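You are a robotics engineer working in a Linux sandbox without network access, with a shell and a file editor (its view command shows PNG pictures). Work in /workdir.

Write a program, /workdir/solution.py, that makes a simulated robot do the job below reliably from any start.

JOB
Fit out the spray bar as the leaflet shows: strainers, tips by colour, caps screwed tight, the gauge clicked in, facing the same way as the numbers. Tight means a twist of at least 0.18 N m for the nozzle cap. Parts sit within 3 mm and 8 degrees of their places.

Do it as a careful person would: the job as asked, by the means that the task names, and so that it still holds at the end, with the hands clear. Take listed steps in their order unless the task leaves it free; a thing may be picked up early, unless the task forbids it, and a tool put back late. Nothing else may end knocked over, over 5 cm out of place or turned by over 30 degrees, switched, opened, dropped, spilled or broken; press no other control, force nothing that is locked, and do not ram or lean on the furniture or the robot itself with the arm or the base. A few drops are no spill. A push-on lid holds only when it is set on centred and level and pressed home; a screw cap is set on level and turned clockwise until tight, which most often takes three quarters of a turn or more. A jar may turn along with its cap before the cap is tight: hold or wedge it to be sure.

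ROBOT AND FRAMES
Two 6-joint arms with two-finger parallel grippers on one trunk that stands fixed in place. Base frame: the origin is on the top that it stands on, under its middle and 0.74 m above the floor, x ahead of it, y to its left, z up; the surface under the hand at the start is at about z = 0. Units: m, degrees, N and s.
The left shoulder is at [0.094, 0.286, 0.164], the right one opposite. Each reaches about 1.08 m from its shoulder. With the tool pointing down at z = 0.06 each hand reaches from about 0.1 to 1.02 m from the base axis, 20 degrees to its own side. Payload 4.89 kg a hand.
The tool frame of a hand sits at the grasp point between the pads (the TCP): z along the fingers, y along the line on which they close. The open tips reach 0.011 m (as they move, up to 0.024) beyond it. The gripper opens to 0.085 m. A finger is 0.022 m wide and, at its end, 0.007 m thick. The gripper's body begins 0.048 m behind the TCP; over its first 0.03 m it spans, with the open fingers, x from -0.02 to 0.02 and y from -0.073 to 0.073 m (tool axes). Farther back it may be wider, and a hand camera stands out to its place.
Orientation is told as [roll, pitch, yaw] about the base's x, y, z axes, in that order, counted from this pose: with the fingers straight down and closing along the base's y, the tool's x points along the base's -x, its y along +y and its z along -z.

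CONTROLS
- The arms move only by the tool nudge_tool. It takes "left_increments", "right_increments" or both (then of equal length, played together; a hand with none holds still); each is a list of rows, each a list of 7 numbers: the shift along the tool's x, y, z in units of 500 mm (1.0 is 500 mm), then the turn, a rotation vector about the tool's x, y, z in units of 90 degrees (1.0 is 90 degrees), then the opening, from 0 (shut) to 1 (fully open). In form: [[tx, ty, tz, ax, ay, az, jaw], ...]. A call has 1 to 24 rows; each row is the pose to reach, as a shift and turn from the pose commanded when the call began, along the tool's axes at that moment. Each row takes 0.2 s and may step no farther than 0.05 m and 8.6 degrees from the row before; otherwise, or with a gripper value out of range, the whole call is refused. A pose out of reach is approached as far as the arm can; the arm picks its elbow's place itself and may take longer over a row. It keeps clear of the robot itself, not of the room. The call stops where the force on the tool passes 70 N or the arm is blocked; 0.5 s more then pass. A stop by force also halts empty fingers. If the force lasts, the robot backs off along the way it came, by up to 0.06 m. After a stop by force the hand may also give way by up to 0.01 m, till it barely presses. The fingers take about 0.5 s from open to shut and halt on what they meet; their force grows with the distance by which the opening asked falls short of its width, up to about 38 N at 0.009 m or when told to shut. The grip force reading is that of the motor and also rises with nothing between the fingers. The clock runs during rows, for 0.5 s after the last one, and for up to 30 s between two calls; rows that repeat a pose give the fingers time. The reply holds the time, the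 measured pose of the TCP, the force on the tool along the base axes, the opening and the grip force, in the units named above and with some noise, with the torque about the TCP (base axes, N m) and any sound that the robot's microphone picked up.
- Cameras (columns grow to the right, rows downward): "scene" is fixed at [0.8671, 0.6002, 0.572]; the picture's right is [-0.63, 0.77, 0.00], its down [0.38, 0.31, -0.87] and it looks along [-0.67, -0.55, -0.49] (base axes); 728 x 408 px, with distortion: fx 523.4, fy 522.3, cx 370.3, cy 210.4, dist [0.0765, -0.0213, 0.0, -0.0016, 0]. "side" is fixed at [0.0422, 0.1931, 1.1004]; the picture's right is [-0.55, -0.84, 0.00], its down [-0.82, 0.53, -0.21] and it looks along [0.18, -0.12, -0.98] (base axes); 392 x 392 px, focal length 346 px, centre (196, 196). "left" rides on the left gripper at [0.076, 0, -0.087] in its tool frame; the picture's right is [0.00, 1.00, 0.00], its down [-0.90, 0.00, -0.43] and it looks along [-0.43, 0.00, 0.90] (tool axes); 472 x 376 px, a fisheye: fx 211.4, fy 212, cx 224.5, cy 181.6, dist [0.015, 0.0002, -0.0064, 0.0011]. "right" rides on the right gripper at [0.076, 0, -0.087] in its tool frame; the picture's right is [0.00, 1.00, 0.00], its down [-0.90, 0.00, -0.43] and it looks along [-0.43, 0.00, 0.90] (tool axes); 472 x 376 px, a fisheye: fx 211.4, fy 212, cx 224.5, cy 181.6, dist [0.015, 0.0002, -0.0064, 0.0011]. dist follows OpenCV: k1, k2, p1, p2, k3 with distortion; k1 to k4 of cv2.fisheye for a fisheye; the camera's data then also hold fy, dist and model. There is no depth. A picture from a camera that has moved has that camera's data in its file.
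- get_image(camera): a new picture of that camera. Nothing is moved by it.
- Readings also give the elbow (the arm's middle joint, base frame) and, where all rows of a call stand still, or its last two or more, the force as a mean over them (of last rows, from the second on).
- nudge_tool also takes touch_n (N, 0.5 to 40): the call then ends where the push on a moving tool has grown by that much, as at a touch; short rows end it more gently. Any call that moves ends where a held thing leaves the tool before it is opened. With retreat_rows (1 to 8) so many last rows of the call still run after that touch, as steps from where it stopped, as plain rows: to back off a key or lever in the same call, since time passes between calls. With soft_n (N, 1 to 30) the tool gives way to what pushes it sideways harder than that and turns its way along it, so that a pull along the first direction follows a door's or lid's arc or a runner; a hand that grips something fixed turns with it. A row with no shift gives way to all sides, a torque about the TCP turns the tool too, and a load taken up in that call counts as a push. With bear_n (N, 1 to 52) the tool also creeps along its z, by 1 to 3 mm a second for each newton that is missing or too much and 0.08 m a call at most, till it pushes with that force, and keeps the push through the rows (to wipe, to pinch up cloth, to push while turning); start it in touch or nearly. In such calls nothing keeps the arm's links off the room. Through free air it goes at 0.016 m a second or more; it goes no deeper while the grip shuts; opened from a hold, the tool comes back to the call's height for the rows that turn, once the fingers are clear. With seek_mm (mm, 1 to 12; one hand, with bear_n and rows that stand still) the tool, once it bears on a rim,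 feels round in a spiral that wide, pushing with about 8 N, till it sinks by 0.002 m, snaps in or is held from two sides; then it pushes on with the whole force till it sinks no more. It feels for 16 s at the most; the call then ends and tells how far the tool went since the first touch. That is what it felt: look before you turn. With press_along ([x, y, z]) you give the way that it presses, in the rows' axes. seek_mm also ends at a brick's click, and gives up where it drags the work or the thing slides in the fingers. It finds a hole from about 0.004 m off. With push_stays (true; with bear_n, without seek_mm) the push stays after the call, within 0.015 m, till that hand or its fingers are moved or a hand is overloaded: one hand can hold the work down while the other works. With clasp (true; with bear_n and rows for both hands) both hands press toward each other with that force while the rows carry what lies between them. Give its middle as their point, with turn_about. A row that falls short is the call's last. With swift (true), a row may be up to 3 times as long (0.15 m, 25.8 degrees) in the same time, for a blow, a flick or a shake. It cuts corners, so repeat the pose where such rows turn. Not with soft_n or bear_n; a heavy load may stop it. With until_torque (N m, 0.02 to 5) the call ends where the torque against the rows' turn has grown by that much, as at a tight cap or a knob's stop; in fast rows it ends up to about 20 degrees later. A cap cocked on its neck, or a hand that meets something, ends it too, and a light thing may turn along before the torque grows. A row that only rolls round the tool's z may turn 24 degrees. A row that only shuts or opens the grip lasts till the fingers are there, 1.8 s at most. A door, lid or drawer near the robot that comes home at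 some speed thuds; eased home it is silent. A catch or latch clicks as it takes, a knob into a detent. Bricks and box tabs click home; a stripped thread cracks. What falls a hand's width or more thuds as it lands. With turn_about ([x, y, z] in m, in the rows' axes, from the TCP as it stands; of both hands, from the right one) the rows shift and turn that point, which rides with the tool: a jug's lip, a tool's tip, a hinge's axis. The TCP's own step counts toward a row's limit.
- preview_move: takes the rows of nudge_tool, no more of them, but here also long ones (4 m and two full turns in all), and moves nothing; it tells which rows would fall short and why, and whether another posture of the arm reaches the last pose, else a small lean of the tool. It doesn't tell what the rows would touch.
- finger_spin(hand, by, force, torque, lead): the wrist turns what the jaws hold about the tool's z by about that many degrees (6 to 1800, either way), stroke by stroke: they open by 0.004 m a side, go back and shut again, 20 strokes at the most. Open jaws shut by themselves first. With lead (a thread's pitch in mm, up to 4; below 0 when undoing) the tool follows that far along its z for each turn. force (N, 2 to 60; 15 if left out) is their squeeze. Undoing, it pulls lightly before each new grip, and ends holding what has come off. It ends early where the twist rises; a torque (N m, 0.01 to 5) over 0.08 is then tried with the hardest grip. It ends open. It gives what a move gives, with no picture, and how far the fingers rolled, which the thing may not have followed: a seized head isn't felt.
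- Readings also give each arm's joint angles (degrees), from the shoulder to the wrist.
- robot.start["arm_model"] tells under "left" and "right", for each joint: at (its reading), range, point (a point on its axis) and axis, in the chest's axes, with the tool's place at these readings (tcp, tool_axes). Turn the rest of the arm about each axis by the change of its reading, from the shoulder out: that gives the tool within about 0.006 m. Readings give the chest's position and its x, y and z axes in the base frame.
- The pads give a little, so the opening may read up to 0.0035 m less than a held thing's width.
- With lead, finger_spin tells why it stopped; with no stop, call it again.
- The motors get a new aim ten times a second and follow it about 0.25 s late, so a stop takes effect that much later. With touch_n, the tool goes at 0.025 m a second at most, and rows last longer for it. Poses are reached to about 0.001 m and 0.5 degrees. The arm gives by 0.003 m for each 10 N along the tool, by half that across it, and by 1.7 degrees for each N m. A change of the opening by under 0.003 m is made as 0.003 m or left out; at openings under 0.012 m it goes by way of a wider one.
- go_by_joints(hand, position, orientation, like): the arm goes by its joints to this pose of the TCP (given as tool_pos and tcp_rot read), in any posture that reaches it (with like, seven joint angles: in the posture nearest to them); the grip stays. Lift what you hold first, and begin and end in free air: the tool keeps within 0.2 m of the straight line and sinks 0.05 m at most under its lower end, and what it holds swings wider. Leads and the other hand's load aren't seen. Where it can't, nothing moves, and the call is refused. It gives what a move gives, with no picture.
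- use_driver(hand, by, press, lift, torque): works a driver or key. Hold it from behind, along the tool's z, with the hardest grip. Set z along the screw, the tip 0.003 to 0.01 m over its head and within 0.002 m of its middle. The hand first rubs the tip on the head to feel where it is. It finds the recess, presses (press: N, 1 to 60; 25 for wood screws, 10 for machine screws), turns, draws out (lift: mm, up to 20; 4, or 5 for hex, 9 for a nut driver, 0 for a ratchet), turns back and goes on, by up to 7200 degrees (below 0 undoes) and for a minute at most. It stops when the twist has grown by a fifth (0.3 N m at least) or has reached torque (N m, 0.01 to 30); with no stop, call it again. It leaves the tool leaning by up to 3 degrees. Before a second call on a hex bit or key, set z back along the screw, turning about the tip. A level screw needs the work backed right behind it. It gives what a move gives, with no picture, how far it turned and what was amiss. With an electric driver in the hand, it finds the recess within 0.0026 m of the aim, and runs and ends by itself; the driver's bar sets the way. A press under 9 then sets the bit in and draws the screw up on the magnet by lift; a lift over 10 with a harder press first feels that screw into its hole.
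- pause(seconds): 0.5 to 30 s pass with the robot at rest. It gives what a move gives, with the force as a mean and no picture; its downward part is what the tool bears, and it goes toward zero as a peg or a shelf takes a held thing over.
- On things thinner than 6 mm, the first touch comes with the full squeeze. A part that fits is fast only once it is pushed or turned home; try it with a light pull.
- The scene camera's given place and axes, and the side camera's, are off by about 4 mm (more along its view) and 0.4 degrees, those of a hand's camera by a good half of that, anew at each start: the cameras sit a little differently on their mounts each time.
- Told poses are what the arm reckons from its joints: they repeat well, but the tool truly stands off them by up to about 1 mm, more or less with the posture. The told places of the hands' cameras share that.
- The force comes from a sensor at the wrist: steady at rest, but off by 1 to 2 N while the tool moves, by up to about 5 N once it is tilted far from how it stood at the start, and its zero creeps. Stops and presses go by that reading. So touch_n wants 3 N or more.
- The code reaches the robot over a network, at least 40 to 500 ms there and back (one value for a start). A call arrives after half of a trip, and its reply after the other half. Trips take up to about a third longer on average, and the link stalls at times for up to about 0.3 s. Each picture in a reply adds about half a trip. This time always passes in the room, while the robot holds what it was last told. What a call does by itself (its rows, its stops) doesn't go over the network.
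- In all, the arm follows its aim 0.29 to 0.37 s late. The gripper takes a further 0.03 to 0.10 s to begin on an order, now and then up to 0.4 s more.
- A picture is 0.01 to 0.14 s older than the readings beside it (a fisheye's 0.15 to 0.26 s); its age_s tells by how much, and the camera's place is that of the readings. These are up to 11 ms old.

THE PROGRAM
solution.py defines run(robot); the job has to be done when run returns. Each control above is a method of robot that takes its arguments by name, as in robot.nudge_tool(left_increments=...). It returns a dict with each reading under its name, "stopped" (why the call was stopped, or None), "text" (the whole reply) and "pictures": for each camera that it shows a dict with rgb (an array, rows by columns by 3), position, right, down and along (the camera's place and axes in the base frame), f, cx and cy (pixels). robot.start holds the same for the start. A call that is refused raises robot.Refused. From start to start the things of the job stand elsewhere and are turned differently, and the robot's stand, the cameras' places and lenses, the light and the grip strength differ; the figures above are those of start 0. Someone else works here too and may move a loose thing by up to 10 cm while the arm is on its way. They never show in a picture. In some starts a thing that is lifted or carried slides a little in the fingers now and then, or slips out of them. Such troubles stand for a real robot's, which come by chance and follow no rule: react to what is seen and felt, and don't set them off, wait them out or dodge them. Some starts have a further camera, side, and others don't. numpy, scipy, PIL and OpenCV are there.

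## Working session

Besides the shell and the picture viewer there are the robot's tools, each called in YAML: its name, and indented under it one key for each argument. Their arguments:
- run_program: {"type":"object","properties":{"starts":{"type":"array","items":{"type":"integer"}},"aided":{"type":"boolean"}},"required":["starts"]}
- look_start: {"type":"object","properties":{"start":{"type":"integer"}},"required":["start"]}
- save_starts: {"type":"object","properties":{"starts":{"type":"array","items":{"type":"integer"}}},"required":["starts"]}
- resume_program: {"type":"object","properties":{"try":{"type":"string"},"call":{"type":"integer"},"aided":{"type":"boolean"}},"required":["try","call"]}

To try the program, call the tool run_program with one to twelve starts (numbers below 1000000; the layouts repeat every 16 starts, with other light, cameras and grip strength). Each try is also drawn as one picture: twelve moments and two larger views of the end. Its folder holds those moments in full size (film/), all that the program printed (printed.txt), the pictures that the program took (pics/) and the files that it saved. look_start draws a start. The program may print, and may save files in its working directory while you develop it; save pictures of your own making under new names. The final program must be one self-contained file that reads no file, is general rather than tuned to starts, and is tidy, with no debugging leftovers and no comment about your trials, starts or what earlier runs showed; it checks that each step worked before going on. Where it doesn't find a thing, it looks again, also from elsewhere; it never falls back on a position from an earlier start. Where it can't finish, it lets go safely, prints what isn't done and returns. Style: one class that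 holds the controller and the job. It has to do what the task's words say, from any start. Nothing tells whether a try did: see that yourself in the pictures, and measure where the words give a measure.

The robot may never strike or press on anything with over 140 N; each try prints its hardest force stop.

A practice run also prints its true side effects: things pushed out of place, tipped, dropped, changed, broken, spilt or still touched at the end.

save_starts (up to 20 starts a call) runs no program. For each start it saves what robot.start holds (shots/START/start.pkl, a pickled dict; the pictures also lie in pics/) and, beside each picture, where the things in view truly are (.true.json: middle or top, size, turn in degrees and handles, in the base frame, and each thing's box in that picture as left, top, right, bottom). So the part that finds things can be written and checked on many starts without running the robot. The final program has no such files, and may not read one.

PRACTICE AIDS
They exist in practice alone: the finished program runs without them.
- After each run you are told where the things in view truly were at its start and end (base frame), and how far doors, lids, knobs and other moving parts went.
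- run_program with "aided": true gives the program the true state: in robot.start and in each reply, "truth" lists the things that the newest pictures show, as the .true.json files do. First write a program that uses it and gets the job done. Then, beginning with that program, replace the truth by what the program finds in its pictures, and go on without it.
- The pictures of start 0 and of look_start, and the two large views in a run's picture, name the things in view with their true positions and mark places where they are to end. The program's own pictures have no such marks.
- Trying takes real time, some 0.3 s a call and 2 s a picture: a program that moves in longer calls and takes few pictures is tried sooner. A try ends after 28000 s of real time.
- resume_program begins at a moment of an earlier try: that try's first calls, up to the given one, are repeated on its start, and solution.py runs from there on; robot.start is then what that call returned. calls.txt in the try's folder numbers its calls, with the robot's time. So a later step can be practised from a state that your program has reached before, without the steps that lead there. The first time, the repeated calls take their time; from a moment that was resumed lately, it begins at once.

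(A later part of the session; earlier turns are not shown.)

run_program:
  starts: [64,65,66,67,68,69,71,73,74,76,77,78]
  aided: true

```text
start 64: the program ran to its end; ended at 1773 s after 610 calls; force stops 0; side effects: none; picture: runs/020_start64/film.png
truly, at the start (base frame, m): nozzle strainer middle [0.185, 0.381, 0.012], turned -31.0 degrees; spray tip middle [0.345, 0.271, 0.018], turned -90.0 degrees; nozzle strainer middle [0.396, 0.356, 0.012], turned 11.0 degrees; spray tip middle [0.321, 0.422, 0.009], turned 70.0 degrees; nozzle strainer middle [0.156, 0.131, 0.012], turned 176.0 degrees; spray tip middle [0.42, 0.239, 0.012], turned 71.0 degrees; nozzle strainer middle [0.182, 0.234, 0.012], turned 30.0 degrees; spray tip middle [0.495, 0.237, 0.012], turned 176.0 degrees; nozzle cap middle [0.182, -0.168, 0.01], turned 21.0 degrees; nozzle cap middle [0.199, -0.384, 0.018], turned -96.0 degrees; nozzle cap middle [0.277, -0.344, 0.018], turned -85.0 degrees; nozzle cap middle [0.259, -0.403, 0.018], turned -74.0 degrees; pressure gauge middle [0.449, -0.082, 0.011], turned 140.0 degrees; leaflet middle [0.641, 0.008, 0.133], turned -89.0 degrees; blue gauge block middle [0.425, -0.32, 0.011], turned -90.0 degrees
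truly, at the end (base frame, m): spray tip middle [0.3, 0.085, 0.084], turned -120.0 degrees; nozzle strainer middle [0.3, 0.085, 0.066], turned 58.0 degrees; spray tip middle [0.3, 0.02, 0.084], turned 25.0 degrees; nozzle strainer middle [0.3, 0.02, 0.066], turned 67.0 degrees; spray tip middle [0.3, -0.045, 0.084], turned -80.0 degrees; nozzle strainer middle [0.3, -0.045, 0.066], turned 106.0 degrees; spray tip middle [0.3, -0.11, 0.084], turned -34.0 degrees; nozzle cap middle [0.3, 0.02, 0.074], turned 89.0 degrees; nozzle cap middle [0.3, 0.085, 0.074], turned 169.0 degrees; nozzle cap middle [0.3, -0.045, 0.074], turned -61.0 degrees; nozzle cap middle [0.3, -0.11, 0.074], turned 56.0 degrees; pressure gauge middle [0.3, -0.172, 0.095], turned -90.0 degrees; blue gauge block middle [0.425, -0.32, 0.011], turned -90.0 degrees; black tip block middle [0.345, 0.295, 0.006], turned -90.0 degrees; white kitting board middle [0.238, -0.364, 0.006], turned -107.0 degrees; white strainer block middle [0.255, 0.295, 0.007], turned -90.0 degrees
Stopped: gauge could not be fitted. Not done: gauge.
left 1 setbacks 15

start 65: the program ran to its end; ended at 990 s after 327 calls; force stops 0; side effects: none; picture: runs/020_start65/film.png
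truly, at the start (base frame, m): nozzle strainer middle [0.27, 0.512, 0.012], turned 139.0 degrees; spray tip middle [0.422, 0.351, 0.012], turned -45.0 degrees; nozzle strainer middle [0.106, 0.229, 0.012], turned -84.0 degrees; spray tip middle [0.349, 0.537, 0.012], turned 14.0 degrees; nozzle strainer middle [0.255, 0.321, 0.017], turned -90.0 degrees; spray tip middle [0.345, 0.273, 0.018], turned -90.0 degrees; nozzle strainer middle [0.191, 0.201, 0.012], turned -171.0 degrees; spray tip middle [0.398, 0.276, 0.012], turned 114.0 degrees; nozzle cap middle [0.216, -0.163, 0.018], turned 6.0 degrees; nozzle cap middle [0.191, -0.369, 0.01], turned -118.0 degrees; nozzle cap middle [0.282, -0.177, 0.018], turned -95.0 degrees; nozzle cap middle [0.259, -0.372, 0.01], turned 94.0 degrees; pressure gauge middle [0.488, -0.341, 0.011], turned 169.0 degrees; leaflet middle [0.539, 0.056, 0.133], turned -89.0 degrees; black tip block middle [0.345, 0.345, 0.006], turned -90.0 degrees; white strainer block middle [0.255, 0.345, 0.007], turned -90.0 degrees
truly, at the end (base frame, m): spray tip middle [0.3, 0.135, 0.084], turned -16.0 degrees; nozzle strainer middle [0.3, -0.06, 0.066], turned 31.0 degrees; spray tip middle [0.3, 0.07, 0.084], turned 179.0 degrees; nozzle strainer middle [0.3, 0.135, 0.066], turned 180.0 degrees; spray tip middle [0.3, 0.005, 0.084], turned 135.0 degrees; spray tip middle [0.3, -0.06, 0.084], turned -36.0 degrees; nozzle cap middle [0.3, 0.135, 0.074], turned -57.0 degrees; nozzle cap middle [0.3, 0.005, 0.074], turned -90.0 degrees; nozzle cap middle [0.3, -0.06, 0.074], turned -39.0 degrees; nozzle cap middle [0.3, 0.07, 0.074], turned 103.0 degrees; pressure gauge middle [0.301, -0.122, 0.095], turned -90.0 degrees; black tip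 block middle [0.345, 0.345, 0.006], turned -90.0 degrees; blue gauge block middle [0.425, -0.27, 0.011], turned -90.0 degrees; white strainer block middle [0.255, 0.345, 0.007], turned -90.0 degrees
left 0 setbacks 0

start 66: the program ran to its end; ended at 1065 s after 352 calls; force stops 0; side effects: none; picture: runs/020_start66/film.png
truly, at the start (base frame, m): nozzle strainer middle [0.097, 0.239, 0.017], turned -56.0 degrees; spray tip middle [0.381, 0.15, 0.012], turned -75.0 degrees; nozzle strainer middle [0.123, 0.199, 0.017], turned -56.0 degrees; spray tip middle [0.227, 0.328, 0.012], turned -75.0 degrees; nozzle strainer middle [0.15, 0.159, 0.017], turned -56.0 degrees; spray tip middle [0.275, 0.095, 0.012], turned -76.0 degrees; nozzle strainer middle [0.2, 0.066, 0.008], turned -168.0 degrees; spray tip middle [0.356, 0.266, 0.012], turned 128.0 degrees; nozzle cap middle [0.363, -0.261, 0.01], turned -19.0 degrees; nozzle cap middle [0.171, -0.37, 0.018], turned 167.0 degrees; nozzle cap middle [0.239, -0.348, 0.018], turned -72.0 degrees; nozzle cap middle [0.478, -0.417, 0.01], turned 72.0 degrees; pressure gauge middle [0.434, -0.273, 0.011], turned 16.0 degrees; leaflet middle [0.596, -0.154, 0.133], turned -91.0 degrees; blue gauge block middle [0.375, -0.37, 0.011], turned -90.0 degrees; black tip block middle [0.295, 0.245, 0.006], turned -90.0 degrees
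truly, at the end (base frame, m): nozzle strainer middle [0.25, -0.095, 0.066], turned 16.0 degrees; spray tip middle [0.25, 0.035, 0.084], turned 45.0 degrees; nozzle strainer middle [0.25, -0.03, 0.066], turned 130.0 degrees; spray tip middle [0.25, -0.03, 0.084], turned 135.0 degrees; nozzle strainer middle [0.25, 0.035, 0.066], turned -163.0 degrees; spray tip middle [0.25, -0.095, 0.084], turned -62.0 degrees; nozzle strainer middle [0.249, -0.16, 0.066], turned 124.0 degrees; spray tip middle [0.249, -0.16, 0.084], turned 157.0 degrees; nozzle cap middle [0.25, -0.16, 0.074], turned -25.0 degrees; nozzle cap middle [0.25, -0.03, 0.074], turned 176.0 degrees; nozzle cap middle [0.25, 0.035, 0.074], turned -64.0 degrees; nozzle cap middle [0.25, -0.095, 0.074], turned -77.0 degrees; pressure gauge middle [0.25, -0.222, 0.095], turned -91.0 degrees; blue gauge block middle [0.375, -0.37, 0.011], turned -90.0 degrees; white kitting board middle [0.206, -0.377, 0.006], turned -94.0 degrees; black tip block middle [0.295, 0.245, 0.006], turned -90.0 degrees
left 0 setbacks 0

start 67: the program ran to its end; ended at 1714 s after 598 calls; force stops 0; side effects: none; picture: runs/020_start67/film.png
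truly, at the start (base frame, m): nozzle strainer middle [0.181, 0.359, 0.012], turned -4.0 degrees; spray tip middle [0.439, 0.236, 0.018], turned -91.0 degrees; nozzle strainer middle [0.276, 0.296, 0.017], turned -94.0 degrees; spray tip middle [0.475, 0.333, 0.011], turned 67.0 degrees; nozzle strainer middle [0.272, 0.248, 0.017], turned -94.0 degrees; spray tip middle [0.357, 0.178, 0.012], turned 11.0 degrees; nozzle strainer middle [0.113, 0.147, 0.012], turned 3.0 degrees; spray tip middle [0.356, 0.247, 0.012], turned 23.0 degrees; nozzle cap middle [0.262, -0.199, 0.01], turned 21.0 degrees; nozzle cap middle [0.05, -0.26, 0.01], turned 106.0 degrees; nozzle cap middle [0.326, -0.345, 0.018], turned 85.0 degrees; nozzle cap middle [0.189, -0.461, 0.01], turned 129.0 degrees; pressure gauge middle [0.433, -0.374, 0.035], turned 92.0 degrees; leaflet middle [0.596, -0.027, 0.133], turned -86.0 degrees; blue gauge block middle [0.425, -0.32, 0.011], turned -90.0 degrees; black tip block middle [0.439, 0.26, 0.006], turned -91.0 degrees
truly, at the end (base frame, m): nozzle strainer middle [0.299, -0.11, 0.066], turned 86.0 degrees; spray tip middle [0.299, 0.085, 0.084], turned -106.0 degrees; nozzle strainer middle [0.3, 0.02, 0.066], turned -65.0 degrees; spray tip middle [0.3, 0.02, 0.084], turned -94.0 degrees; nozzle strainer middle [0.299, 0.085, 0.066], turned -177.0 degrees; spray tip middle [0.3, -0.045, 0.084], turned 115.0 degrees; nozzle strainer middle [0.3, -0.046, 0.066], turned -31.0 degrees; spray tip middle [0.3, -0.11, 0.084], turned 83.0 degrees; nozzle cap middle [0.3, 0.02, 0.074], turned 93.0 degrees; nozzle cap middle [0.3, -0.11, 0.074], turned -23.0 degrees; nozzle cap middle [0.3, 0.085, 0.074], turned -176.0 degrees; nozzle cap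 middle [0.3, -0.045, 0.074], turned 156.0 degrees; pressure gauge middle [0.3, -0.172, 0.095], turned -90.0 degrees; blue gauge block middle [0.425, -0.32, 0.011], turned -90.0 degrees; white kitting board middle [0.295, -0.32, 0.006], turned -90.0 degrees; black tip block middle [0.439, 0.26, 0.006], turned -91.0 degrees
Stopped: gauge could not be fitted. Not done: gauge.
left 1 setbacks 16

start 68: the program ran to its end; ended at 977 s after 384 calls; force stops 0; side effects: none; picture: runs/020_start68/film.png
truly, at the start (base frame, m): nozzle strainer middle [0.189, 0.394, 0.017], turned -68.0 degrees; spray tip middle [0.343, 0.198, 0.018], turned -51.0 degrees; nozzle strainer middle [0.207, 0.349, 0.017], turned -68.0 degrees; spray tip middle [0.324, 0.436, 0.012], turned 93.0 degrees; nozzle strainer middle [0.175, 0.293, 0.008], turned 143.0 degrees; spray tip middle [0.386, 0.076, 0.012], turned 179.0 degrees; nozzle strainer middle [0.18, 0.187, 0.012], turned -159.0 degrees; spray tip middle [0.508, 0.259, 0.012], turned 99.0 degrees; nozzle cap middle [0.233, -0.094, 0.01], turned 150.0 degrees; nozzle cap middle [0.283, -0.345, 0.018], turned 16.0 degrees; nozzle cap middle [0.247, -0.206, 0.01], turned -91.0 degrees; nozzle cap middle [0.344, -0.368, 0.018], turned 26.0 degrees; pressure gauge middle [0.474, -0.406, 0.011], turned 117.0 degrees; leaflet middle [0.593, -0.108, 0.133], turned -89.0 degrees; blue gauge block middle [0.425, -0.32, 0.011], turned -90.0 degrees
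truly, at the end (base frame, m): nozzle strainer middle [0.3, -0.045, 0.066], turned -101.0 degrees; spray tip middle [0.337, 0.107, 0.009], turned 7.0 degrees; nozzle strainer middle [0.3, 0.085, 0.066], turned -19.0 degrees; spray tip middle [0.301, 0.02, 0.084], turned -133.0 degrees; nozzle strainer middle [0.3, -0.11, 0.066], turned -86.0 degrees; spray tip middle [0.3, -0.045, 0.084], turned -91.0 degrees; nozzle strainer middle [0.301, 0.02, 0.066], turned 158.0 degrees; spray tip middle [0.3, 0.085, 0.084], turned -82.0 degrees; nozzle cap middle [0.233, -0.094, 0.01], turned 150.0 degrees; nozzle cap middle [0.283, -0.345, 0.018], turned 16.0 degrees; nozzle cap middle [0.247, -0.206, 0.01], turned -91.0 degrees; nozzle cap middle [0.344, -0.368, 0.018], turned 26.0 degrees; pressure gauge middle [0.474, -0.406, 0.011], turned 117.0 degrees; blue gauge block middle [0.425, -0.32, 0.011], turned -90.0 degrees; white kitting board middle [0.297, -0.345, 0.006], turned -102.0 degrees; black tip block middle [0.339, 0.27, 0.006], turned -87.0 degrees
Stopped: red tip 4 could not be fitted. Not done: red tip 4, cap 1, cap 2, cap 3, cap 4, gauge.
left 6 setbacks 19

start 69: the program ran to its end; ended at 1658 s after 592 calls; force stops 0; side effects: none; picture: runs/020_start69/film.png
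truly, at the start (base frame, m): nozzle strainer middle [0.301, 0.429, 0.012], turned -154.0 degrees; spray tip middle [0.278, 0.175, 0.012], turned -33.0 degrees; nozzle strainer middle [0.276, 0.225, 0.012], turned 97.0 degrees; spray tip middle [0.532, 0.358, 0.012], turned -78.0 degrees; nozzle strainer middle [0.16, 0.247, 0.017], turned -68.0 degrees; spray tip middle [0.424, 0.225, 0.012], turned 74.0 degrees; nozzle strainer middle [0.177, 0.202, 0.017], turned -68.0 degrees; spray tip middle [0.542, 0.271, 0.012], turned -39.0 degrees; nozzle cap middle [0.201, -0.289, 0.018], turned -117.0 degrees; nozzle cap middle [0.181, -0.364, 0.018], turned 69.0 degrees; nozzle cap middle [0.288, -0.265, 0.01], turned 21.0 degrees; nozzle cap middle [0.414, -0.431, 0.01], turned -103.0 degrees; pressure gauge middle [0.557, -0.336, 0.011], turned 125.0 degrees; leaflet middle [0.583, 0.014, 0.133], turned -83.0 degrees; blue gauge block middle [0.425, -0.32, 0.011], turned -90.0 degrees; black tip block middle [0.345, 0.295, 0.006], turned -90.0 degrees
truly, at the end (base frame, m): nozzle strainer middle [0.301, 0.02, 0.066], turned 173.0 degrees; spray tip middle [0.3, 0.085, 0.084], turned 57.0 degrees; spray tip middle [0.3, 0.02, 0.084], turned 133.0 degrees; spray tip middle [0.3, -0.045, 0.084], turned -107.0 degrees; spray tip middle [0.3, -0.11, 0.084], turned -84.0 degrees; nozzle cap middle [0.3, 0.085, 0.074], turned -77.0 degrees; nozzle cap middle [0.3, -0.045, 0.074], turned 77.0 degrees; nozzle cap middle [0.3, -0.11, 0.074], turned 0.0 degrees; nozzle cap middle [0.3, 0.02, 0.074], turned 21.0 degrees; pressure gauge middle [0.301, -0.172, 0.095], turned -90.0 degrees; blue gauge block middle [0.425, -0.32, 0.011], turned -90.0 degrees; black tip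 block middle [0.345, 0.295, 0.006], turned -90.0 degrees; white kitting board middle [0.215, -0.331, 0.006], turned -117.0 degrees
Stopped: gauge could not be fitted. Not done: gauge.
left 1 setbacks 15

start 71: the program ran to its end; ended at 1269 s after 409 calls; force stops 0; side effects: none; picture: runs/020_start71/film.png
truly, at the start (base frame, m): nozzle strainer middle [0.182, 0.319, 0.012], turned -113.0 degrees; spray tip middle [0.168, 0.044, 0.012], turned 176.0 degrees; nozzle strainer middle [0.14, 0.109, 0.012], turned 156.0 degrees; spray tip middle [0.243, 0.331, 0.012], turned 119.0 degrees; nozzle strainer middle [0.154, 0.198, 0.012], turned -85.0 degrees; spray tip middle [0.32, 0.106, 0.009], turned -91.0 degrees; nozzle strainer middle [0.129, 0.021, 0.012], turned -5.0 degrees; spray tip middle [0.417, 0.207, 0.009], turned 88.0 degrees; nozzle cap middle [0.075, -0.263, 0.01], turned -57.0 degrees; nozzle cap middle [0.273, -0.439, 0.018], turned -75.0 degrees; nozzle cap middle [0.336, -0.413, 0.018], turned -65.0 degrees; nozzle cap middle [0.362, -0.548, 0.01], turned 155.0 degrees; pressure gauge middle [0.539, -0.324, 0.011], turned -90.0 degrees; leaflet middle [0.582, -0.063, 0.133], turned -83.0 degrees; blue gauge block middle [0.425, -0.42, 0.011], turned -90.0 degrees; black tip block middle [0.359, 0.201, 0.006], turned -84.0 degrees
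truly, at the end (base frame, m): nozzle strainer middle [0.299, -0.145, 0.066], turned -26.0 degrees; spray tip middle [0.3, -0.016, 0.084], turned -5.0 degrees; spray tip middle [0.3, -0.08, 0.084], turned -47.0 degrees; spray tip middle [0.299, -0.145, 0.084], turned -35.0 degrees; nozzle strainer middle [0.3, -0.21, 0.066], turned -152.0 degrees; spray tip middle [0.3, -0.211, 0.084], turned -12.0 degrees; nozzle cap middle [0.3, -0.21, 0.074], turned -49.0 degrees; nozzle cap middle [0.3, -0.08, 0.074], turned -97.0 degrees; nozzle cap middle [0.3, -0.015, 0.074], turned -128.0 degrees; nozzle cap middle [0.3, -0.145, 0.074], turned -178.0 degrees; pressure gauge middle [0.3, -0.272, 0.095], turned -91.0 degrees; blue gauge block middle [0.425, -0.42, 0.011], turned -90.0 degrees; white kitting board middle [0.301, -0.406, 0.006], turned -86.0 degrees
left 0 setbacks 1

start 73: the program ran to its end; ended at 1565 s after 606 calls; force stops 0; side effects: none; picture: runs/020_start73/film.png
truly, at the start (base frame, m): nozzle strainer middle [0.35, 0.4, 0.012], turned -155.0 degrees; spray tip middle [0.308, 0.202, 0.018], turned -96.0 degrees; nozzle strainer middle [0.054, 0.295, 0.012], turned 42.0 degrees; spray tip middle [0.349, 0.47, 0.012], turned -100.0 degrees; nozzle strainer middle [0.064, 0.227, 0.012], turned 104.0 degrees; spray tip middle [0.303, 0.154, 0.018], turned -96.0 degrees; nozzle strainer middle [0.223, 0.176, 0.012], turned -21.0 degrees; spray tip middle [0.288, 0.45, 0.012], turned 163.0 degrees; nozzle cap middle [0.01, -0.224, 0.01], turned 122.0 degrees; nozzle cap middle [0.301, -0.482, 0.01], turned 26.0 degrees; nozzle cap middle [0.276, -0.289, 0.018], turned -68.0 degrees; nozzle cap middle [0.367, -0.398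, 0.01], turned -115.0 degrees; pressure gauge middle [0.327, -0.211, 0.011], turned 29.0 degrees; leaflet middle [0.522, 0.065, 0.133], turned -79.0 degrees; black tip block middle [0.311, 0.226, 0.006], turned -96.0 degrees; blue gauge block middle [0.375, -0.32, 0.011], turned -90.0 degrees
truly, at the end (base frame, m): nozzle strainer middle [0.25, 0.019, 0.066], turned 38.0 degrees; spray tip middle [0.25, 0.086, 0.084], turned -156.0 degrees; spray tip middle [0.25, 0.02, 0.084], turned 80.0 degrees; spray tip middle [0.251, -0.045, 0.084], turned 68.0 degrees; nozzle strainer middle [0.25, 0.085, 0.066], turned 84.0 degrees; spray tip middle [0.25, -0.109, 0.084], turned -48.0 degrees; nozzle cap middle [0.25, -0.045, 0.074], turned 103.0 degrees; nozzle cap middle [0.25, 0.02, 0.074], turned 171.0 degrees; nozzle cap middle [0.25, 0.085, 0.074], turned 68.0 degrees; nozzle cap middle [0.25, -0.11, 0.074], turned -30.0 degrees; pressure gauge middle [0.25, -0.172, 0.095], turned -90.0 degrees; blue gauge block middle [0.375, -0.32, 0.011], turned -90.0 degrees; white kitting board middle [0.246, -0.316, 0.006], turned -88.0 degrees
Stopped: gauge could not be fitted. Not done: gauge.
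left 1 setbacks 16

start 74: the program ran to its end; ended at 1162 s after 373 calls; force stops 0; side effects: none; picture: runs/020_start74/film.png
truly, at the start (base frame, m): nozzle strainer middle [0.237, 0.4, 0.012], turned 81.0 degrees; spray tip middle [0.44, 0.253, 0.012], turned -30.0 degrees; nozzle strainer middle [0.259, 0.306, 0.012], turned -111.0 degrees; spray tip middle [0.294, 0.397, 0.012], turned 79.0 degrees; nozzle strainer middle [0.144, 0.204, 0.017], turned -83.0 degrees; spray tip middle [0.392, 0.134, 0.012], turned 82.0 degrees; nozzle strainer middle [0.239, 0.164, 0.012], turned -84.0 degrees; spray tip middle [0.41, 0.315, 0.012], turned -130.0 degrees; nozzle cap middle [0.102, -0.195, 0.01], turned -18.0 degrees; nozzle cap middle [0.167, -0.344, 0.01], turned -54.0 degrees; nozzle cap middle [0.328, -0.262, 0.01], turned 85.0 degrees; nozzle cap middle [0.334, -0.381, 0.018], turned -58.0 degrees; pressure gauge middle [0.406, -0.193, 0.011], turned 42.0 degrees; leaflet middle [0.612, 0.04, 0.133], turned -92.0 degrees; blue gauge block middle [0.425, -0.32, 0.011], turned -90.0 degrees; black tip block middle [0.345, 0.295, 0.006], turned -90.0 degrees
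truly, at the end (base frame, m): nozzle strainer middle [0.3, -0.045, 0.066], turned 3.0 degrees; spray tip middle [0.3, 0.085, 0.084], turned 60.0 degrees; nozzle strainer middle [0.3, -0.11, 0.066], turned -105.0 degrees; spray tip middle [0.3, 0.02, 0.084], turned 94.0 degrees; spray tip middle [0.3, -0.045, 0.084], turned -23.0 degrees; spray tip middle [0.3, -0.111, 0.084], turned -40.0 degrees; nozzle cap middle [0.3, -0.045, 0.074], turned 45.0 degrees; nozzle cap middle [0.3, 0.02, 0.074], turned -117.0 degrees; nozzle cap middle [0.3, -0.11, 0.074], turned 49.0 degrees; nozzle cap middle [0.3, 0.085, 0.074], turned 33.0 degrees; pressure gauge middle [0.3, -0.172, 0.095], turned -90.0 degrees; blue gauge block middle [0.425, -0.32, 0.011], turned -90.0 degrees; white kitting board middle [0.304, -0.349, 0.006], turned -91.0 degrees; black tip block middle [0.345, 0.295, 0.006], turned -90.0 degrees
left 0 setbacks 3

start 76: the program ran to its end; ended at 1312 s after 442 calls; force stops 1, the hardest at 74 N; side effects: none; picture: runs/020_start76/film.png
truly, at the start (base frame, m): nozzle strainer middle [0.357, 0.436, 0.012], turned 116.0 degrees; spray tip middle [0.453, 0.16, 0.018], turned -98.0 degrees; nozzle strainer middle [0.209, 0.33, 0.012], turned -91.0 degrees; spray tip middle [0.383, 0.388, 0.012], turned 83.0 degrees; nozzle strainer middle [0.199, 0.272, 0.012], turned 17.0 degrees; spray tip middle [0.333, 0.21, 0.012], turned -76.0 degrees; nozzle strainer middle [0.255, 0.223, 0.017], turned -90.0 degrees; spray tip middle [0.358, 0.326, 0.012], turned 158.0 degrees; nozzle cap middle [0.207, -0.24, 0.018], turned -39.0 degrees; nozzle cap middle [0.148, -0.305, 0.018], turned -93.0 degrees; nozzle cap middle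 [0.407, -0.165, 0.01], turned -108.0 degrees; nozzle cap middle [0.208, -0.32, 0.018], turned -71.0 degrees; pressure gauge middle [0.434, -0.459, 0.011], turned -15.0 degrees; leaflet middle [0.625, -0.057, 0.133], turned -93.0 degrees; blue gauge block middle [0.425, -0.32, 0.011], turned -90.0 degrees; black tip block middle [0.456, 0.183, 0.006], turned -98.0 degrees
truly, at the end (base frame, m): nozzle strainer middle [0.3, 0.019, 0.066], turned 131.0 degrees; spray tip middle [0.3, 0.085, 0.084], turned -174.0 degrees; nozzle strainer middle [0.3, -0.045, 0.066], turned -136.0 degrees; spray tip middle [0.3, 0.02, 0.084], turned -101.0 degrees; nozzle strainer middle [0.301, -0.11, 0.066], turned 90.0 degrees; spray tip middle [0.3, -0.045, 0.084], turned -13.0 degrees; nozzle strainer middle [0.3, 0.085, 0.066], turned -32.0 degrees; spray tip middle [0.3, -0.11, 0.084], turned 7.0 degrees; nozzle cap middle [0.3, -0.045, 0.074], turned -19.0 degrees; nozzle cap middle [0.3, 0.02, 0.074], turned 146.0 degrees; nozzle cap middle [0.3, 0.085, 0.074], turned -22.0 degrees; nozzle cap middle [0.3, -0.11, 0.074], turned -67.0 degrees; pressure gauge middle [0.3, -0.172, 0.095], turned -90.0 degrees; blue gauge block middle [0.425, -0.32, 0.011], turned -90.0 degrees; white strainer block middle [0.255, 0.295, 0.007], turned -90.0 degrees
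left 0 setbacks 5

start 77: the program ran to its end; ended at 1093 s after 330 calls; force stops 0; side effects: none; picture: runs/020_start77/film.png
truly, at the start (base frame, m): nozzle strainer middle [0.195, 0.328, 0.012], turned 172.0 degrees; spray tip middle [0.338, 0.161, 0.012], turned 15.0 degrees; nozzle strainer middle [0.288, 0.328, 0.012], turned 111.0 degrees; spray tip middle [0.425, 0.362, 0.012], turned 31.0 degrees; nozzle strainer middle [0.074, 0.115, 0.012], turned -156.0 degrees; spray tip middle [0.382, 0.054, 0.012], turned -75.0 degrees; nozzle strainer middle [0.381, 0.118, 0.012], turned -20.0 degrees; spray tip middle [0.306, 0.276, 0.012], turned -79.0 degrees; nozzle cap middle [0.146, -0.156, 0.01], turned -86.0 degrees; nozzle cap middle [0.216, -0.386, 0.018], turned -78.0 degrees; nozzle cap middle [0.413, -0.229, 0.01], turned 109.0 degrees; nozzle cap middle [0.278, -0.384, 0.018], turned -56.0 degrees; pressure gauge middle [0.576, -0.239, 0.011], turned -23.0 degrees; leaflet middle [0.537, 0.07, 0.133], turned -82.0 degrees; black tip block middle [0.345, 0.295, 0.006], turned -90.0 degrees; blue gauge block middle [0.425, -0.32, 0.011], turned -90.0 degrees
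truly, at the end (base frame, m): nozzle strainer middle [0.3, -0.045, 0.066], turned -103.0 degrees; spray tip middle [0.3, -0.11, 0.084], turned 15.0 degrees; nozzle strainer middle [0.3, 0.085, 0.066], turned 114.0 degrees; spray tip middle [0.3, 0.021, 0.084], turned -134.0 degrees; nozzle strainer middle [0.299, -0.11, 0.066], turned 86.0 degrees; spray tip middle [0.3, -0.045, 0.084], turned 74.0 degrees; nozzle strainer middle [0.3, 0.02, 0.066], turned -151.0 degrees; spray tip middle [0.3, 0.085, 0.084], turned -139.0 degrees; nozzle cap middle [0.3, -0.11, 0.074], turned -47.0 degrees; nozzle cap middle [0.3, -0.045, 0.074], turned 157.0 degrees; nozzle cap middle [0.3, 0.085, 0.074], turned 175.0 degrees; nozzle cap middle [0.3, 0.02, 0.074], turned 104.0 degrees; pressure gauge middle [0.3, -0.172, 0.095], turned -90.0 degrees; blue gauge block middle [0.425, -0.32, 0.011], turned -90.0 degrees; black tip block middle [0.345, 0.295, 0.006], turned -90.0 degrees; white kitting board middle [0.246, -0.354, 0.006], turned -89.0 degrees
left 0 setbacks 0

start 78: the program ran to its end; ended at 1602 s after 648 calls; force stops 1, the hardest at 70 N; side effects: none; picture: runs/020_start78/film.png
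truly, at the start (base frame, m): nozzle strainer middle [0.332, 0.404, 0.012], turned 102.0 degrees; spray tip middle [0.305, 0.288, 0.012], turned -80.0 degrees; nozzle strainer middle [0.194, 0.349, 0.012], turned -114.0 degrees; spray tip middle [0.338, 0.348, 0.011], turned 87.0 degrees; nozzle strainer middle [0.067, 0.168, 0.012], turned -44.0 degrees; spray tip middle [0.219, 0.067, 0.012], turned -40.0 degrees; nozzle strainer middle [0.196, 0.221, 0.012], turned -71.0 degrees; spray tip middle [0.38, 0.282, 0.018], turned -84.0 degrees; nozzle cap middle [0.159, -0.207, 0.018], turned 31.0 degrees; nozzle cap middle [0.156, -0.276, 0.018], turned -90.0 degrees; nozzle cap middle [0.229, -0.227, 0.018], turned -79.0 degrees; nozzle cap middle [0.31, -0.44, 0.01], turned 40.0 degrees; pressure gauge middle [0.525, -0.264, 0.011], turned -36.0 degrees; leaflet middle [0.589, 0.055, 0.133], turned -105.0 degrees; blue gauge block middle [0.425, -0.32, 0.011], turned -90.0 degrees; black tip block middle [0.383, 0.258, 0.006], turned -84.0 degrees
truly, at the end (base frame, m): nozzle strainer middle [0.3, 0.085, 0.066], turned 106.0 degrees; spray tip middle [0.3, -0.11, 0.084], turned -34.0 degrees; nozzle strainer middle [0.3, -0.045, 0.066], turned 82.0 degrees; spray tip middle [0.3, 0.02, 0.084], turned -175.0 degrees; nozzle strainer middle [0.3, -0.11, 0.066], turned -119.0 degrees; spray tip middle [0.3, -0.045, 0.084], turned 65.0 degrees; nozzle strainer middle [0.3, 0.019, 0.066], turned -100.0 degrees; spray tip middle [0.3, 0.085, 0.084], turned -25.0 degrees; nozzle cap middle [0.3, -0.045, 0.074], turned -74.0 degrees; nozzle cap middle [0.3, -0.11, 0.074], turned -63.0 degrees; nozzle cap middle [0.3, 0.085, 0.074], turned 66.0 degrees; nozzle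 cap middle [0.3, 0.02, 0.074], turned -180.0 degrees; pressure gauge middle [0.3, -0.172, 0.095], turned -90.0 degrees; blue gauge block middle [0.425, -0.32, 0.011], turned -90.0 degrees; black tip block middle [0.383, 0.258, 0.006], turned -84.0 degrees; white strainer block middle [0.255, 0.295, 0.007], turned -90.0 degrees
Stopped: gauge could not be fitted. Not done: gauge.
left 1 setbacks 17
```

```bash
cd /workdir; for s in 64 67 65 66; do echo "--- $s"; awk '/== gauge/{f=1} f' runs/020_start$s/log.txt | head -36 | cut -c1-230; done
```

```text
--- 64
 1162 c327 == gauge 5 try 0 real 1729
 1162 c327   plan left c3.9(1.9 1.8 0.3) lean-50 w40 tilt 40>50 
 1170 c331   inspect p81-82 [[-8, 120, -57], [37, -60, -78]] base 50
 1170 c331   locate gauge (449.4 -82.2 10.9) t90 h50 m0.97 TRUE-est (-0.4 0.2 0.1) t90 y140
 1170 c331   dial [ 0.  0. -1.] True
 1170 c331   plan left c4.0(1.9 1.8 0.3) lean-50 w40 tilt 40>50 
 1184 c334   closed op 40.0 off (-0.1 -0.0 -0.0)
 1198 c340   inspect p83-84 [[-69, -40, -95], [-69, 60, -94]] base 26
 1198 c340   held d (0.1 -0.0 0.0) turn [ 0.   0.1 -0. ] m0.96 tilt 0.2 TRUE-old(tool) (0.7 0.1 0.5) t0 y-90
 1198 c340   upright socket (300.3 -172.1 74.2) m0.97 d (1.8 1.6 -0.3) 
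 1203 c343     > stopped in row 16 (left hand): TOUCH on   F [-3.9, 0.5, -1.5] op 0.04
 1207 c343   lowered short 10.8 F [-3.9, 0.5, -1.5]
 1207 c344     >  heard: snap F [-3.0, 1.1, 21.4] op 0.04
 1210 c344   felt went (0.2 -0.3 -15.4)
 1210 c344   fast True (0.2 0.0 -4.6)
 1215 c346 !! SETBACK the left hand fell short of its aim.
 1215 c346 == gauge 5 try 1 real 1798
 1239 c357 stock p88 eyes ['(2.3 -0.3 0.9)', '(-1.1 3.1 1.6)'] socket (300.3 -172.1 74.5) 
 1239 c357 !! SETBACK no gauge is found.
 1239 c357 == gauge 5 try 2 real 1827
 1261 c367 stock p92 eyes ['(2.3 -0.3 0.9)', '(-1.1 3.1 1.6)'] socket (300.3 -172.1 74.5) 
 1261 c367 !! SETBACK no gauge is found.
 1261 c367 == gauge 5 try 3 real 1853
 1304 c389 stock p102 eyes ['(2.3 -0.3 0.9)', '(-1.1 3.1 1.6)'] socket (300.3 -172.1 74.5) 
 1304 c389 !! SETBACK no gauge is found.
 1304 c389 == gauge 5 try 4 real 1902
 1350 c411 stock p112 eyes ['(2.3 -0.3 0.9)', '(-1.1 3.1 1.6)'] socket (300.3 -172.1 74.5) 
 1350 c411 !! SETBACK no gauge is found.
 1350 c411 == gauge 5 try 5 real 1954
 1396 c433 stock p122 eyes ['(2.3 -0.3 0.9)', '(-1.1 3.1 1.6)'] socket (300.3 -172.1 74.5) 
 1396 c433 !! SETBACK no gauge is found.
 1396 c433 == gauge 5 try 6 real 1999
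 1442 c455 stock p132 eyes ['(2.3 -0.3 0.9)', '(-1.1 3.1 1.6)'] socket (300.3 -172.1 74.5) 
 1442 c455 !! SETBACK no gauge is found.
 1442 c455 == gauge 5 try 7 real 2047
 1488 c477 stock p142 eyes ['(2.3 -0.3 0.9)', '(-1.1 3.1 1.6)'] socket (300.3 -172.1 74.5) 
--- 67
 1109 c316 == gauge 5 try 0 real 1717
 1109 c316   plan right c0.9(0.6 0.3 0.1) lean0 w40 tilt 15>15 
 1109 c317     >  head pan, tilt: [-16.8, 63.7] F [-0.5, 0.2, -0.7] op 0.0492
 1112 c319     >  head pan, tilt: [-16.8, 63.7] F [-0.3, 0.1, 0.1] op 0.0492
 1116 c320   inspect p81-82 [[-16, 84, -60], [-14, -98, -59]] base 52
 1116 c320   locate gauge (433.9 -374.1 35.0) t0 h0 m0.97 TRUE-est (-0.9 0.1 0.0) t0 y92
 1116 c320   dial [ 0.99 -0.11  0.  ] True
 1116 c320   plan right c1.0(0.7 0.3 0.1) lean0 w40 tilt 15>15 
 1116 c321     >  head pan, tilt: [-16.8, 63.7] F [-0.2, -0.5, 0.5] op 0.0492
 1124 c322     >  head pan, tilt: [-16.8, 63.7] F [-0.7, 0.1, 0.6] op 0.0492
 1128 c323     >  head pan, tilt: [-16.8, 63.7] F [-0.9, 0.2, 0.3] op 0.0408
 1130 c323   closed op 40.8 off (-0.3 -0.4 0.2)
 1130 c324     >  head pan, tilt: [-16.8, 63.7] F [-0.2, 0.0, -0.3] op 0.0408
 1133 c325     >  head pan, tilt: [-16.8, 63.7] F [0.4, 0.4, -0.8] op 0.0408
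 1137 c326     >  head pan, tilt: [-16.8, 63.7] F [0.1, 1.1, -1.3] op 0.0408
 1140 c328     >  head pan, tilt: [-16.8, 63.7] F [0.2, 1.2, -0.9] op 0.0408
 1144 c329   inspect p83-84 [[-15, 42, -60], [-15, -57, -60]] base 28
 1144 c329   held d (0.0 -0.0 0.0) turn [0. 0. 0.] m0.80 tilt 0.4 TRUE-old(tool) (-0.8 0.6 0.8) t1 y-82
 1144 c329   upright socket (300.7 -171.1 74.3) m0.96 d (1.0 2.4 -0.2) 
 1144 c330     >  head pan, tilt: [-16.8, 63.7] F [-0.4, 1.8, -0.2] op 0.0408
 1146 c331     >  head pan, tilt: [-16.8, 63.7] F [-0.4, 1.2, -0.3] op 0.0408
 1148 c332     > stopped in row 16 (right hand): TOUCH on head pan, tilt: [-16.8, 63.7] F [-0.3, 1.1, 1.1] op 0.0404
 1152 c332   lowered short 10.6 F [-0.3, 1.1, 1.1]
 1152 c333     >  head pan, tilt: [-16.8, 63.7]|heard: snap F [-2.7, -0.1, 28.2] op 0.0384
 1156 c333   felt went (0.7 -0.3 -11.3)
 1156 c333   fast True (0.9 -0.6 -0.7)
 1156 c334     >  head pan, tilt: [-16.8, 63.7] F [-0.3, 1.5, -0.1] op 0.0484
 1158 c335     >  head pan, tilt: [-16.8, 63.7] F [0.2, 1.4, -0.1] op 0.0484
 1161 c335 !! SETBACK the right hand fell short of its aim.
 1161 c335 == gauge 5 try 1 real 1786
 1161 c336     >  head pan, tilt: [-16.8, 63.7] F [-0.3, 0.6, 0.1] op 0.0853
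 1165 c337     >  head pan, tilt: [-16.8, 63.7] F [0.1, 0.5, 0.1] op 0.0853
 1168 c339     >  head pan, tilt: [-16.8, 63.7] F [-0.2, 0.5, 0.1] op 0.0853
 1172 c341     >  head pan, tilt: [-16.8, 63.7] F [-0.5, 0.7, 0.0] op 0.0853
 1176 c342     >  head pan, tilt: [-16.8, 63.7] F [1.5, -0.5, -0.4] op 0.0853
 1178 c344     >  head pan, tilt: [-16.8, 63.7] F [1.7, -0.7, -0.4] op 0.0853
--- 65
  934 c304 == gauge 5 try 0 real 1550
  934 c304   plan right c6.9(2.0 3.2 1.6) lean-40 w40 tilt 50>57 
  943 c309   inspect p77-78 [[38, -40, -125], [-7, 121, -56]] base 41
  943 c309   locate gauge (486.8 -341.6 10.9) t90 h80 m0.98 TRUE-est (1.2 0.6 0.1) t90 y169
  943 c309   dial [ 0.  0. -1.] True
  943 c309   plan right c7.0(2.1 3.2 1.6) lean-40 w40 tilt 50>57 
  953 c312   closed op 38.8 off (0.1 0.1 0.0)
  969 c319   inspect p79-80 [[-19, 13, -55], [-47, -90, -87]] base 27
  969 c319   held d (0.0 0.0 0.0) turn [-0.  0.  0.] m0.95 tilt 0.1 TRUE-old(tool) (0.3 0.3 1.2) t2 y-90
  969 c319   upright socket (301.6 -121.9 74.2) m0.96 d (2.0 0.3 -0.3) 
  973 c322     > stopped in row 12 (right hand): TOUCH on  F [0.5, 0.3, 0.3] op 0.0388
  976 c322   lowered short 12.9 F [0.5, 0.3, 0.3]
  976 c323     >  heard: snap F [0.3, -1.8, 28.3] op 0.0388
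  979 c323   felt went (1.2 -1.5 -13.0)
  979 c323   fast True (1.0 -0.9 -0.1)
  990 c327 END real 1626 left 0
--- 66
 1020 c332 == gauge 5 try 0 real 1640
 1020 c332   plan right c4.9(1.3 1.6 2.0) lean-50 w40 tilt 40>50 
 1027 c336   inspect p83-84 [[-21, 119, -57], [-59, -60, -133]] base 49
 1027 c336   locate gauge (434.3 -275.1 10.8) t90 h-75 m0.96 TRUE-est (-0.3 2.1 0.2) t90 y16
 1027 c336   dial [ 0. -0. -1.] True
 1027 c336   plan right c5.0(1.3 1.6 2.1) lean-50 w40 tilt 40>50 
 1038 c339   closed op 40.0 off (0.6 0.0 0.4)
 1048 c345   inspect p85-86 [[-7, -60, -56], [-7, 59, -56]] base 32
 1048 c345   held d (0.0 0.0 0.0) turn [0. 0. 0.] m0.00 tilt 0.1 TRUE-old(tool) (-2.1 0.1 1.4) t1 y-91
 1048 c345   upright socket (249.0 -222.7 74.6) m0.96 d (0.1 0.3 0.1) 
 1051 c348     > stopped in row 13 (right hand): TOUCH on  F [1.6, -2.2, 2.3] op 0.04
 1055 c348   lowered short 12.7 F [1.6, -2.2, 2.3]
 1055 c349     >  heard: snap F [0.4, -3.3, 25.8] op 0.04
 1058 c349   felt went (0.4 0.7 -11.3)
 1058 c349   fast True (1.3 0.7 1.4)
 1065 c352 END real 1697 left 0
```

```bash
cd /workdir && grep -h -E "SETBACK|leant|Traceback|slow route" runs/020_start*/log.txt -H | sed 's/runs.020_start//; s/.log.txt//' | cut -c1-170 | awk -F: '{c[$1]++; if (c[$1]<=8) print}'
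```

```text
64: 1215 c346 !! SETBACK the left hand fell short of its aim.
64: 1239 c357 !! SETBACK no gauge is found.
64: 1261 c367 !! SETBACK no gauge is found.
64: 1304 c389 !! SETBACK no gauge is found.
64: 1350 c411 !! SETBACK no gauge is found.
64: 1396 c433 !! SETBACK no gauge is found.
64: 1442 c455 !! SETBACK no gauge is found.
64: 1488 c477 !! SETBACK no gauge is found.
67:  229 c85 !! SETBACK the fingers missed the strainer.
67: 1161 c335 !! SETBACK the right hand fell short of its aim.
67: 1182 c345 !! SETBACK no gauge is found.
67: 1204 c355 !! SETBACK no gauge is found.
67: 1247 c377 !! SETBACK no gauge is found.
67: 1293 c399 !! SETBACK no gauge is found.
67: 1338 c421 !! SETBACK no gauge is found.
67: 1384 c443 !! SETBACK no gauge is found.
68:  212 c90 !! SETBACK the strainer slipped out of the fingers.
68:  333 c138 !! SETBACK the red tip slipped out of the fingers.
68:  447 c186 !! SETBACK the yellow tip isn't seen clearly.
68:  485 c202 !! SETBACK the yellow tip isn't seen clearly.
68:  597 c254 !! SETBACK no grip reaches the red tip.
68:  614 c260 !! SETBACK no grip reaches the red tip.
68:  628 c265 !! SETBACK no grip reaches the red tip.
68:  641 c270 !! SETBACK no grip reaches the red tip.
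69: 1068 c310 !! SETBACK the gauge slipped out of the fingers.
69: 1142 c339 !! SETBACK the right hand fell short of its aim.
69: 1162 c349 !! SETBACK no gauge is found.
69: 1205 c371 !! SETBACK no gauge is found.
69: 1250 c393 !! SETBACK no gauge is found.
69: 1294 c415 !! SETBACK no gauge is found.
69: 1339 c437 !! SETBACK no gauge is found.
69: 1383 c459 !! SETBACK no gauge is found.
71:   98 c40 !! SETBACK the fingers missed the strainer.
73:   58 c19 !! SETBACK the fingers missed the strainer.
73: 1083 c344 !! SETBACK the right hand fell short of its aim.
73: 1098 c353 !! SETBACK no gauge is found.
73: 1117 c363 !! SETBACK no gauge is found.
73: 1155 c385 !! SETBACK no gauge is found.
73: 1196 c407 !! SETBACK no gauge is found.
73: 1236 c429 !! SETBACK no gauge is found.
73: 1276 c451 !! SETBACK no gauge is found.
74: 1022 c320 !! SETBACK the gauge doesn't go in.
74: 1028 c321 !! SETBACK the right hand fell short of its aim.
74: 1097 c347 !! SETBACK the right hand fell short of its aim.
76:   98 c40 !! SETBACK the fingers missed the strainer.
76:  324 c147 !! SETBACK the yellow tip slipped out of the fingers.
76:  455 c198 !! SETBACK the yellow tip slipped out of the fingers.
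76:  568 c240 !! SETBACK the right hand fell short of its aim.
76:  570 c241 !! SETBACK stopped in row 6 (right hand): the force on the tool passed its limit at 74 N (the readings are from after the stop); the commanded pose is now t
78:  252 c116 !! SETBACK the red tip doesn't go in.
78:  294 c134 !! SETBACK stopped in row 16 (right hand): the force on the tool passed its limit at 70 N (the readings are from after the stop); the commanded pose is now 
78: 1145 c384 !! SETBACK the left hand fell short of its aim.
78: 1166 c395 !! SETBACK no gauge is found.
78: 1184 c405 !! SETBACK no gauge is found.
78: 1219 c427 !! SETBACK no gauge is found.
78: 1256 c449 !! SETBACK no gauge is found.
78: 1294 c471 !! SETBACK no gauge is found.
```

```bash
cd /workdir && show(){ grep -v "head pan, tilt: [^|]* F" runs/020_start$1/log.txt | awk -v a=$2 -v b=$3 '$1>=a && $1<=b' | cut -c1-210; echo; }; echo 67; show 67 205 262; echo 71; show 71 70 135; echo 73; show 73 35 95; echo 76; show 76 70 130
```

```text
67
  208 c78   inspect p21-22 [[-13, 80, -60], [-13, -100, -59]] base 51
  208 c78   upright mounted strainer (299.6 -45.3 66.5) m0.99 d (-0.6 -0.2 0.7) TRUE-est (0.4 -0.7 -0.5) t0 y-31
  208 c78 == strainer 4 try 0 real 481
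  208 c78   plan left c3.6(2.6 1.0 0.0) lean40 w21 tilt 40>40 
  218 c82   inspect p23-24 [[-8, -100, -58], [-8, 80, -57]] base 51
  218 c82   locate strainer (180.8 359.1 12.1) t0 h0 m0.97 TRUE-est (0.2 -0.1 -0.1) t0 y-4
  218 c82   plan left c3.6(2.6 1.0 0.0) lean40 w21 tilt 40>40 
  229 c85   closed op 0.0 off (-0.1 0.1 -0.6)
  229 c85 !! SETBACK the fingers missed the strainer.
  233 c87 == strainer 4 try 1 real 513
  233 c87   plan left c3.6(2.6 1.0 0.0) lean-40 w21 tilt 40>40 
  245 c92   inspect p25-26 [[-38, 60, -77], [-21, -120, -57]] base 52
  245 c92   locate strainer (207.8 417.0 12.1) t0 h0 m0.95 TRUE-est (0.2 -0.0 -0.1) t0 y-3
  245 c92   plan left c3.6(2.6 1.0 0.0) lean-40 w21 tilt 40>40 
  253 c96   inspect p27-28 [[-21, -99, -57], [-38, 79, -77]] base 52
  253 c96   locate strainer (207.9 417.2 12.1) t0 h0 m0.96 TRUE-est (0.1 -0.2 -0.1) t0 y-3
  253 c96   plan left c3.4(2.4 1.0 0.0) lean-40 w21 tilt 40>40 

71
   73 c27   lowered short 3.4 F [-0.5, 0.3, 1.0]
   81 c33   inspect p9-10 [[-14, -80, -60], [-13, 100, -60]] base 51
   81 c33   upright mounted strainer (300.3 -14.6 66.3) m0.98 d (0.1 -0.1 0.5) TRUE-est (-0.3 -0.4 -0.3) t0 y109
   81 c33 == strainer 2 try 0 real 213
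   81 c33   plan left c1.4(0.8 0.6 0.0) lean30 w21 tilt 30>30 
   89 c37   inspect p11-12 [[-10, 100, -58], [-10, -80, -58]] base 51
   89 c37   locate strainer (153.9 198.0 12.1) t0 h0 m0.97 TRUE-est (0.1 -0.0 -0.1) t0 y-85
   89 c37   plan left c1.4(0.8 0.6 0.0) lean30 w21 tilt 30>30 
   98 c40   closed op 0.0 off (-0.5 -0.3 -0.2)
   98 c40 !! SETBACK the fingers missed the strainer.
  102 c42 == strainer 2 try 1 real 249
  102 c42   plan left c1.5(1.0 0.6 0.0) lean-30 w21 tilt 30>30 
  112 c47   inspect p13-14 [[-20, -80, -58], [-20, 100, -59]] base 52
  112 c47   locate strainer (165.2 291.4 12.0) t0 h0 m0.83 TRUE-est (-1.2 -0.4 -0.0) t0 y-84
  112 c47   locate strainer (165.2 291.4 12.0) t0 h0 m0.83 TRUE-est (-1.2 -0.4 -0.0) t0 y-84
  112 c47   plan left c4.7(3.0 1.4 0.3) lean-40 w21 tilt 40>40 
  120 c51   inspect p15-16 [[-22, 101, -58], [-38, -80, -76]] base 52
  120 c51   locate strainer (164.9 291.2 12.1) t0 h0 m0.82 TRUE-est (-0.9 -0.2 -0.1) t0 y-84
  120 c51   locate strainer (164.9 291.2 12.1) t0 h0 m0.82 TRUE-est (-0.9 -0.2 -0.1) t0 y-84
  120 c51   plan left c4.5(2.8 1.4 0.3) lean-40 w21 tilt 40>40 
  130 c54   closed op 20.4 off (0.5 -0.5 0.4)

73
   48 c16   inspect p5-6 [[-13, 99, -61], [-13, -80, -59]] base 51
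   48 c16   locate strainer (222.5 176.7 12.0) t0 h0 m0.98 TRUE-est (0.5 -0.7 -0.0) t0 y-21
   48 c16   plan left c1.3(1.2 0.1 0.0) lean10 w21 tilt 10>10 
   58 c19   closed op 0.0 off (-0.5 -0.2 -0.2)
   58 c19 !! SETBACK the fingers missed the strainer.
   61 c21 == strainer 1 try 1 real 152
   61 c21   plan left c3.3(3.2 0.1 0.0) lean10 w21 tilt 10>10 
   67 c25   inspect p7-8 [[-13, -80, -60], [-12, 100, -60]] base 51
   67 c25   locate strainer (161.0 140.4 12.0) t0 h0 m0.97 TRUE-est (0.0 -0.4 -0.0) t0 y-22
   67 c25   plan left c2.3(2.0 0.3 0.0) lean-20 w21 tilt 20>20 
   78 c30   inspect p9-10 [[-19, -80, -59], [-18, 100, -60]] base 52
   78 c30   locate strainer (161.3 139.3 12.0) t0 h0 m0.97 TRUE-est (-0.3 0.7 -0.0) t0 y-22
   78 c30   plan left c0.7(0.5 0.3 0.0) lean-20 w21 tilt 20>20 
   88 c33   closed op 20.4 off (-0.3 -0.2 0.2)

76
   73 c27   lowered short 4.0 F [0.1, 0.1, 1.2]
   81 c33   inspect p9-10 [[-14, 80, -60], [-12, -100, -59]] base 52
   81 c33   upright mounted strainer (299.7 84.3 65.8) m0.98 d (0.1 0.1 -0.0) TRUE-est (0.3 0.7 0.2) t0 y-31
   81 c33 == strainer 2 try 0 real 218
   81 c33   plan left c0.7(0.5 0.3 0.0) lean20 w21 tilt 20>20 
   88 c37   inspect p11-12 [[-13, -100, -60], [-10, 80, -60]] base 51
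   88 c37   locate strainer (356.9 435.4 12.0) t0 h0 m0.98 TRUE-est (0.1 0.6 -0.0) t0 y116
   88 c37   plan left c0.7(0.5 0.3 0.0) lean20 w21 tilt 20>20 
   98 c40   closed op 0.0 off (0.0 -0.6 -0.1)
   98 c40 !! SETBACK the fingers missed the strainer.
  101 c42 == strainer 2 try 1 real 254
  101 c42   plan left c0.7(0.5 0.3 0.0) lean-20 w21 tilt 20>20 
  112 c47   inspect p13-14 [[-18, 80, -59], [-18, -100, -59]] base 53
  112 c47   locate strainer (284.1 413.5 12.0) t0 h0 m0.94 TRUE-est (-1.1 -0.5 0.0) t0 y118
  112 c47   plan left c2.1(1.9 0.3 0.0) lean-20 w21 tilt 20>20 
  118 c51   inspect p15-16 [[-18, -120, -60], [-18, 60, -59]] base 52
  118 c51   locate strainer (283.8 413.6 12.0) t0 h0 m0.97 TRUE-est (-0.8 -0.6 -0.0) t0 y118
  118 c51   plan left c1.9(1.7 0.3 0.0) lean-20 w21 tilt 20>20 
  128 c54   closed op 20.4 off (0.1 0.4 -0.0)
```

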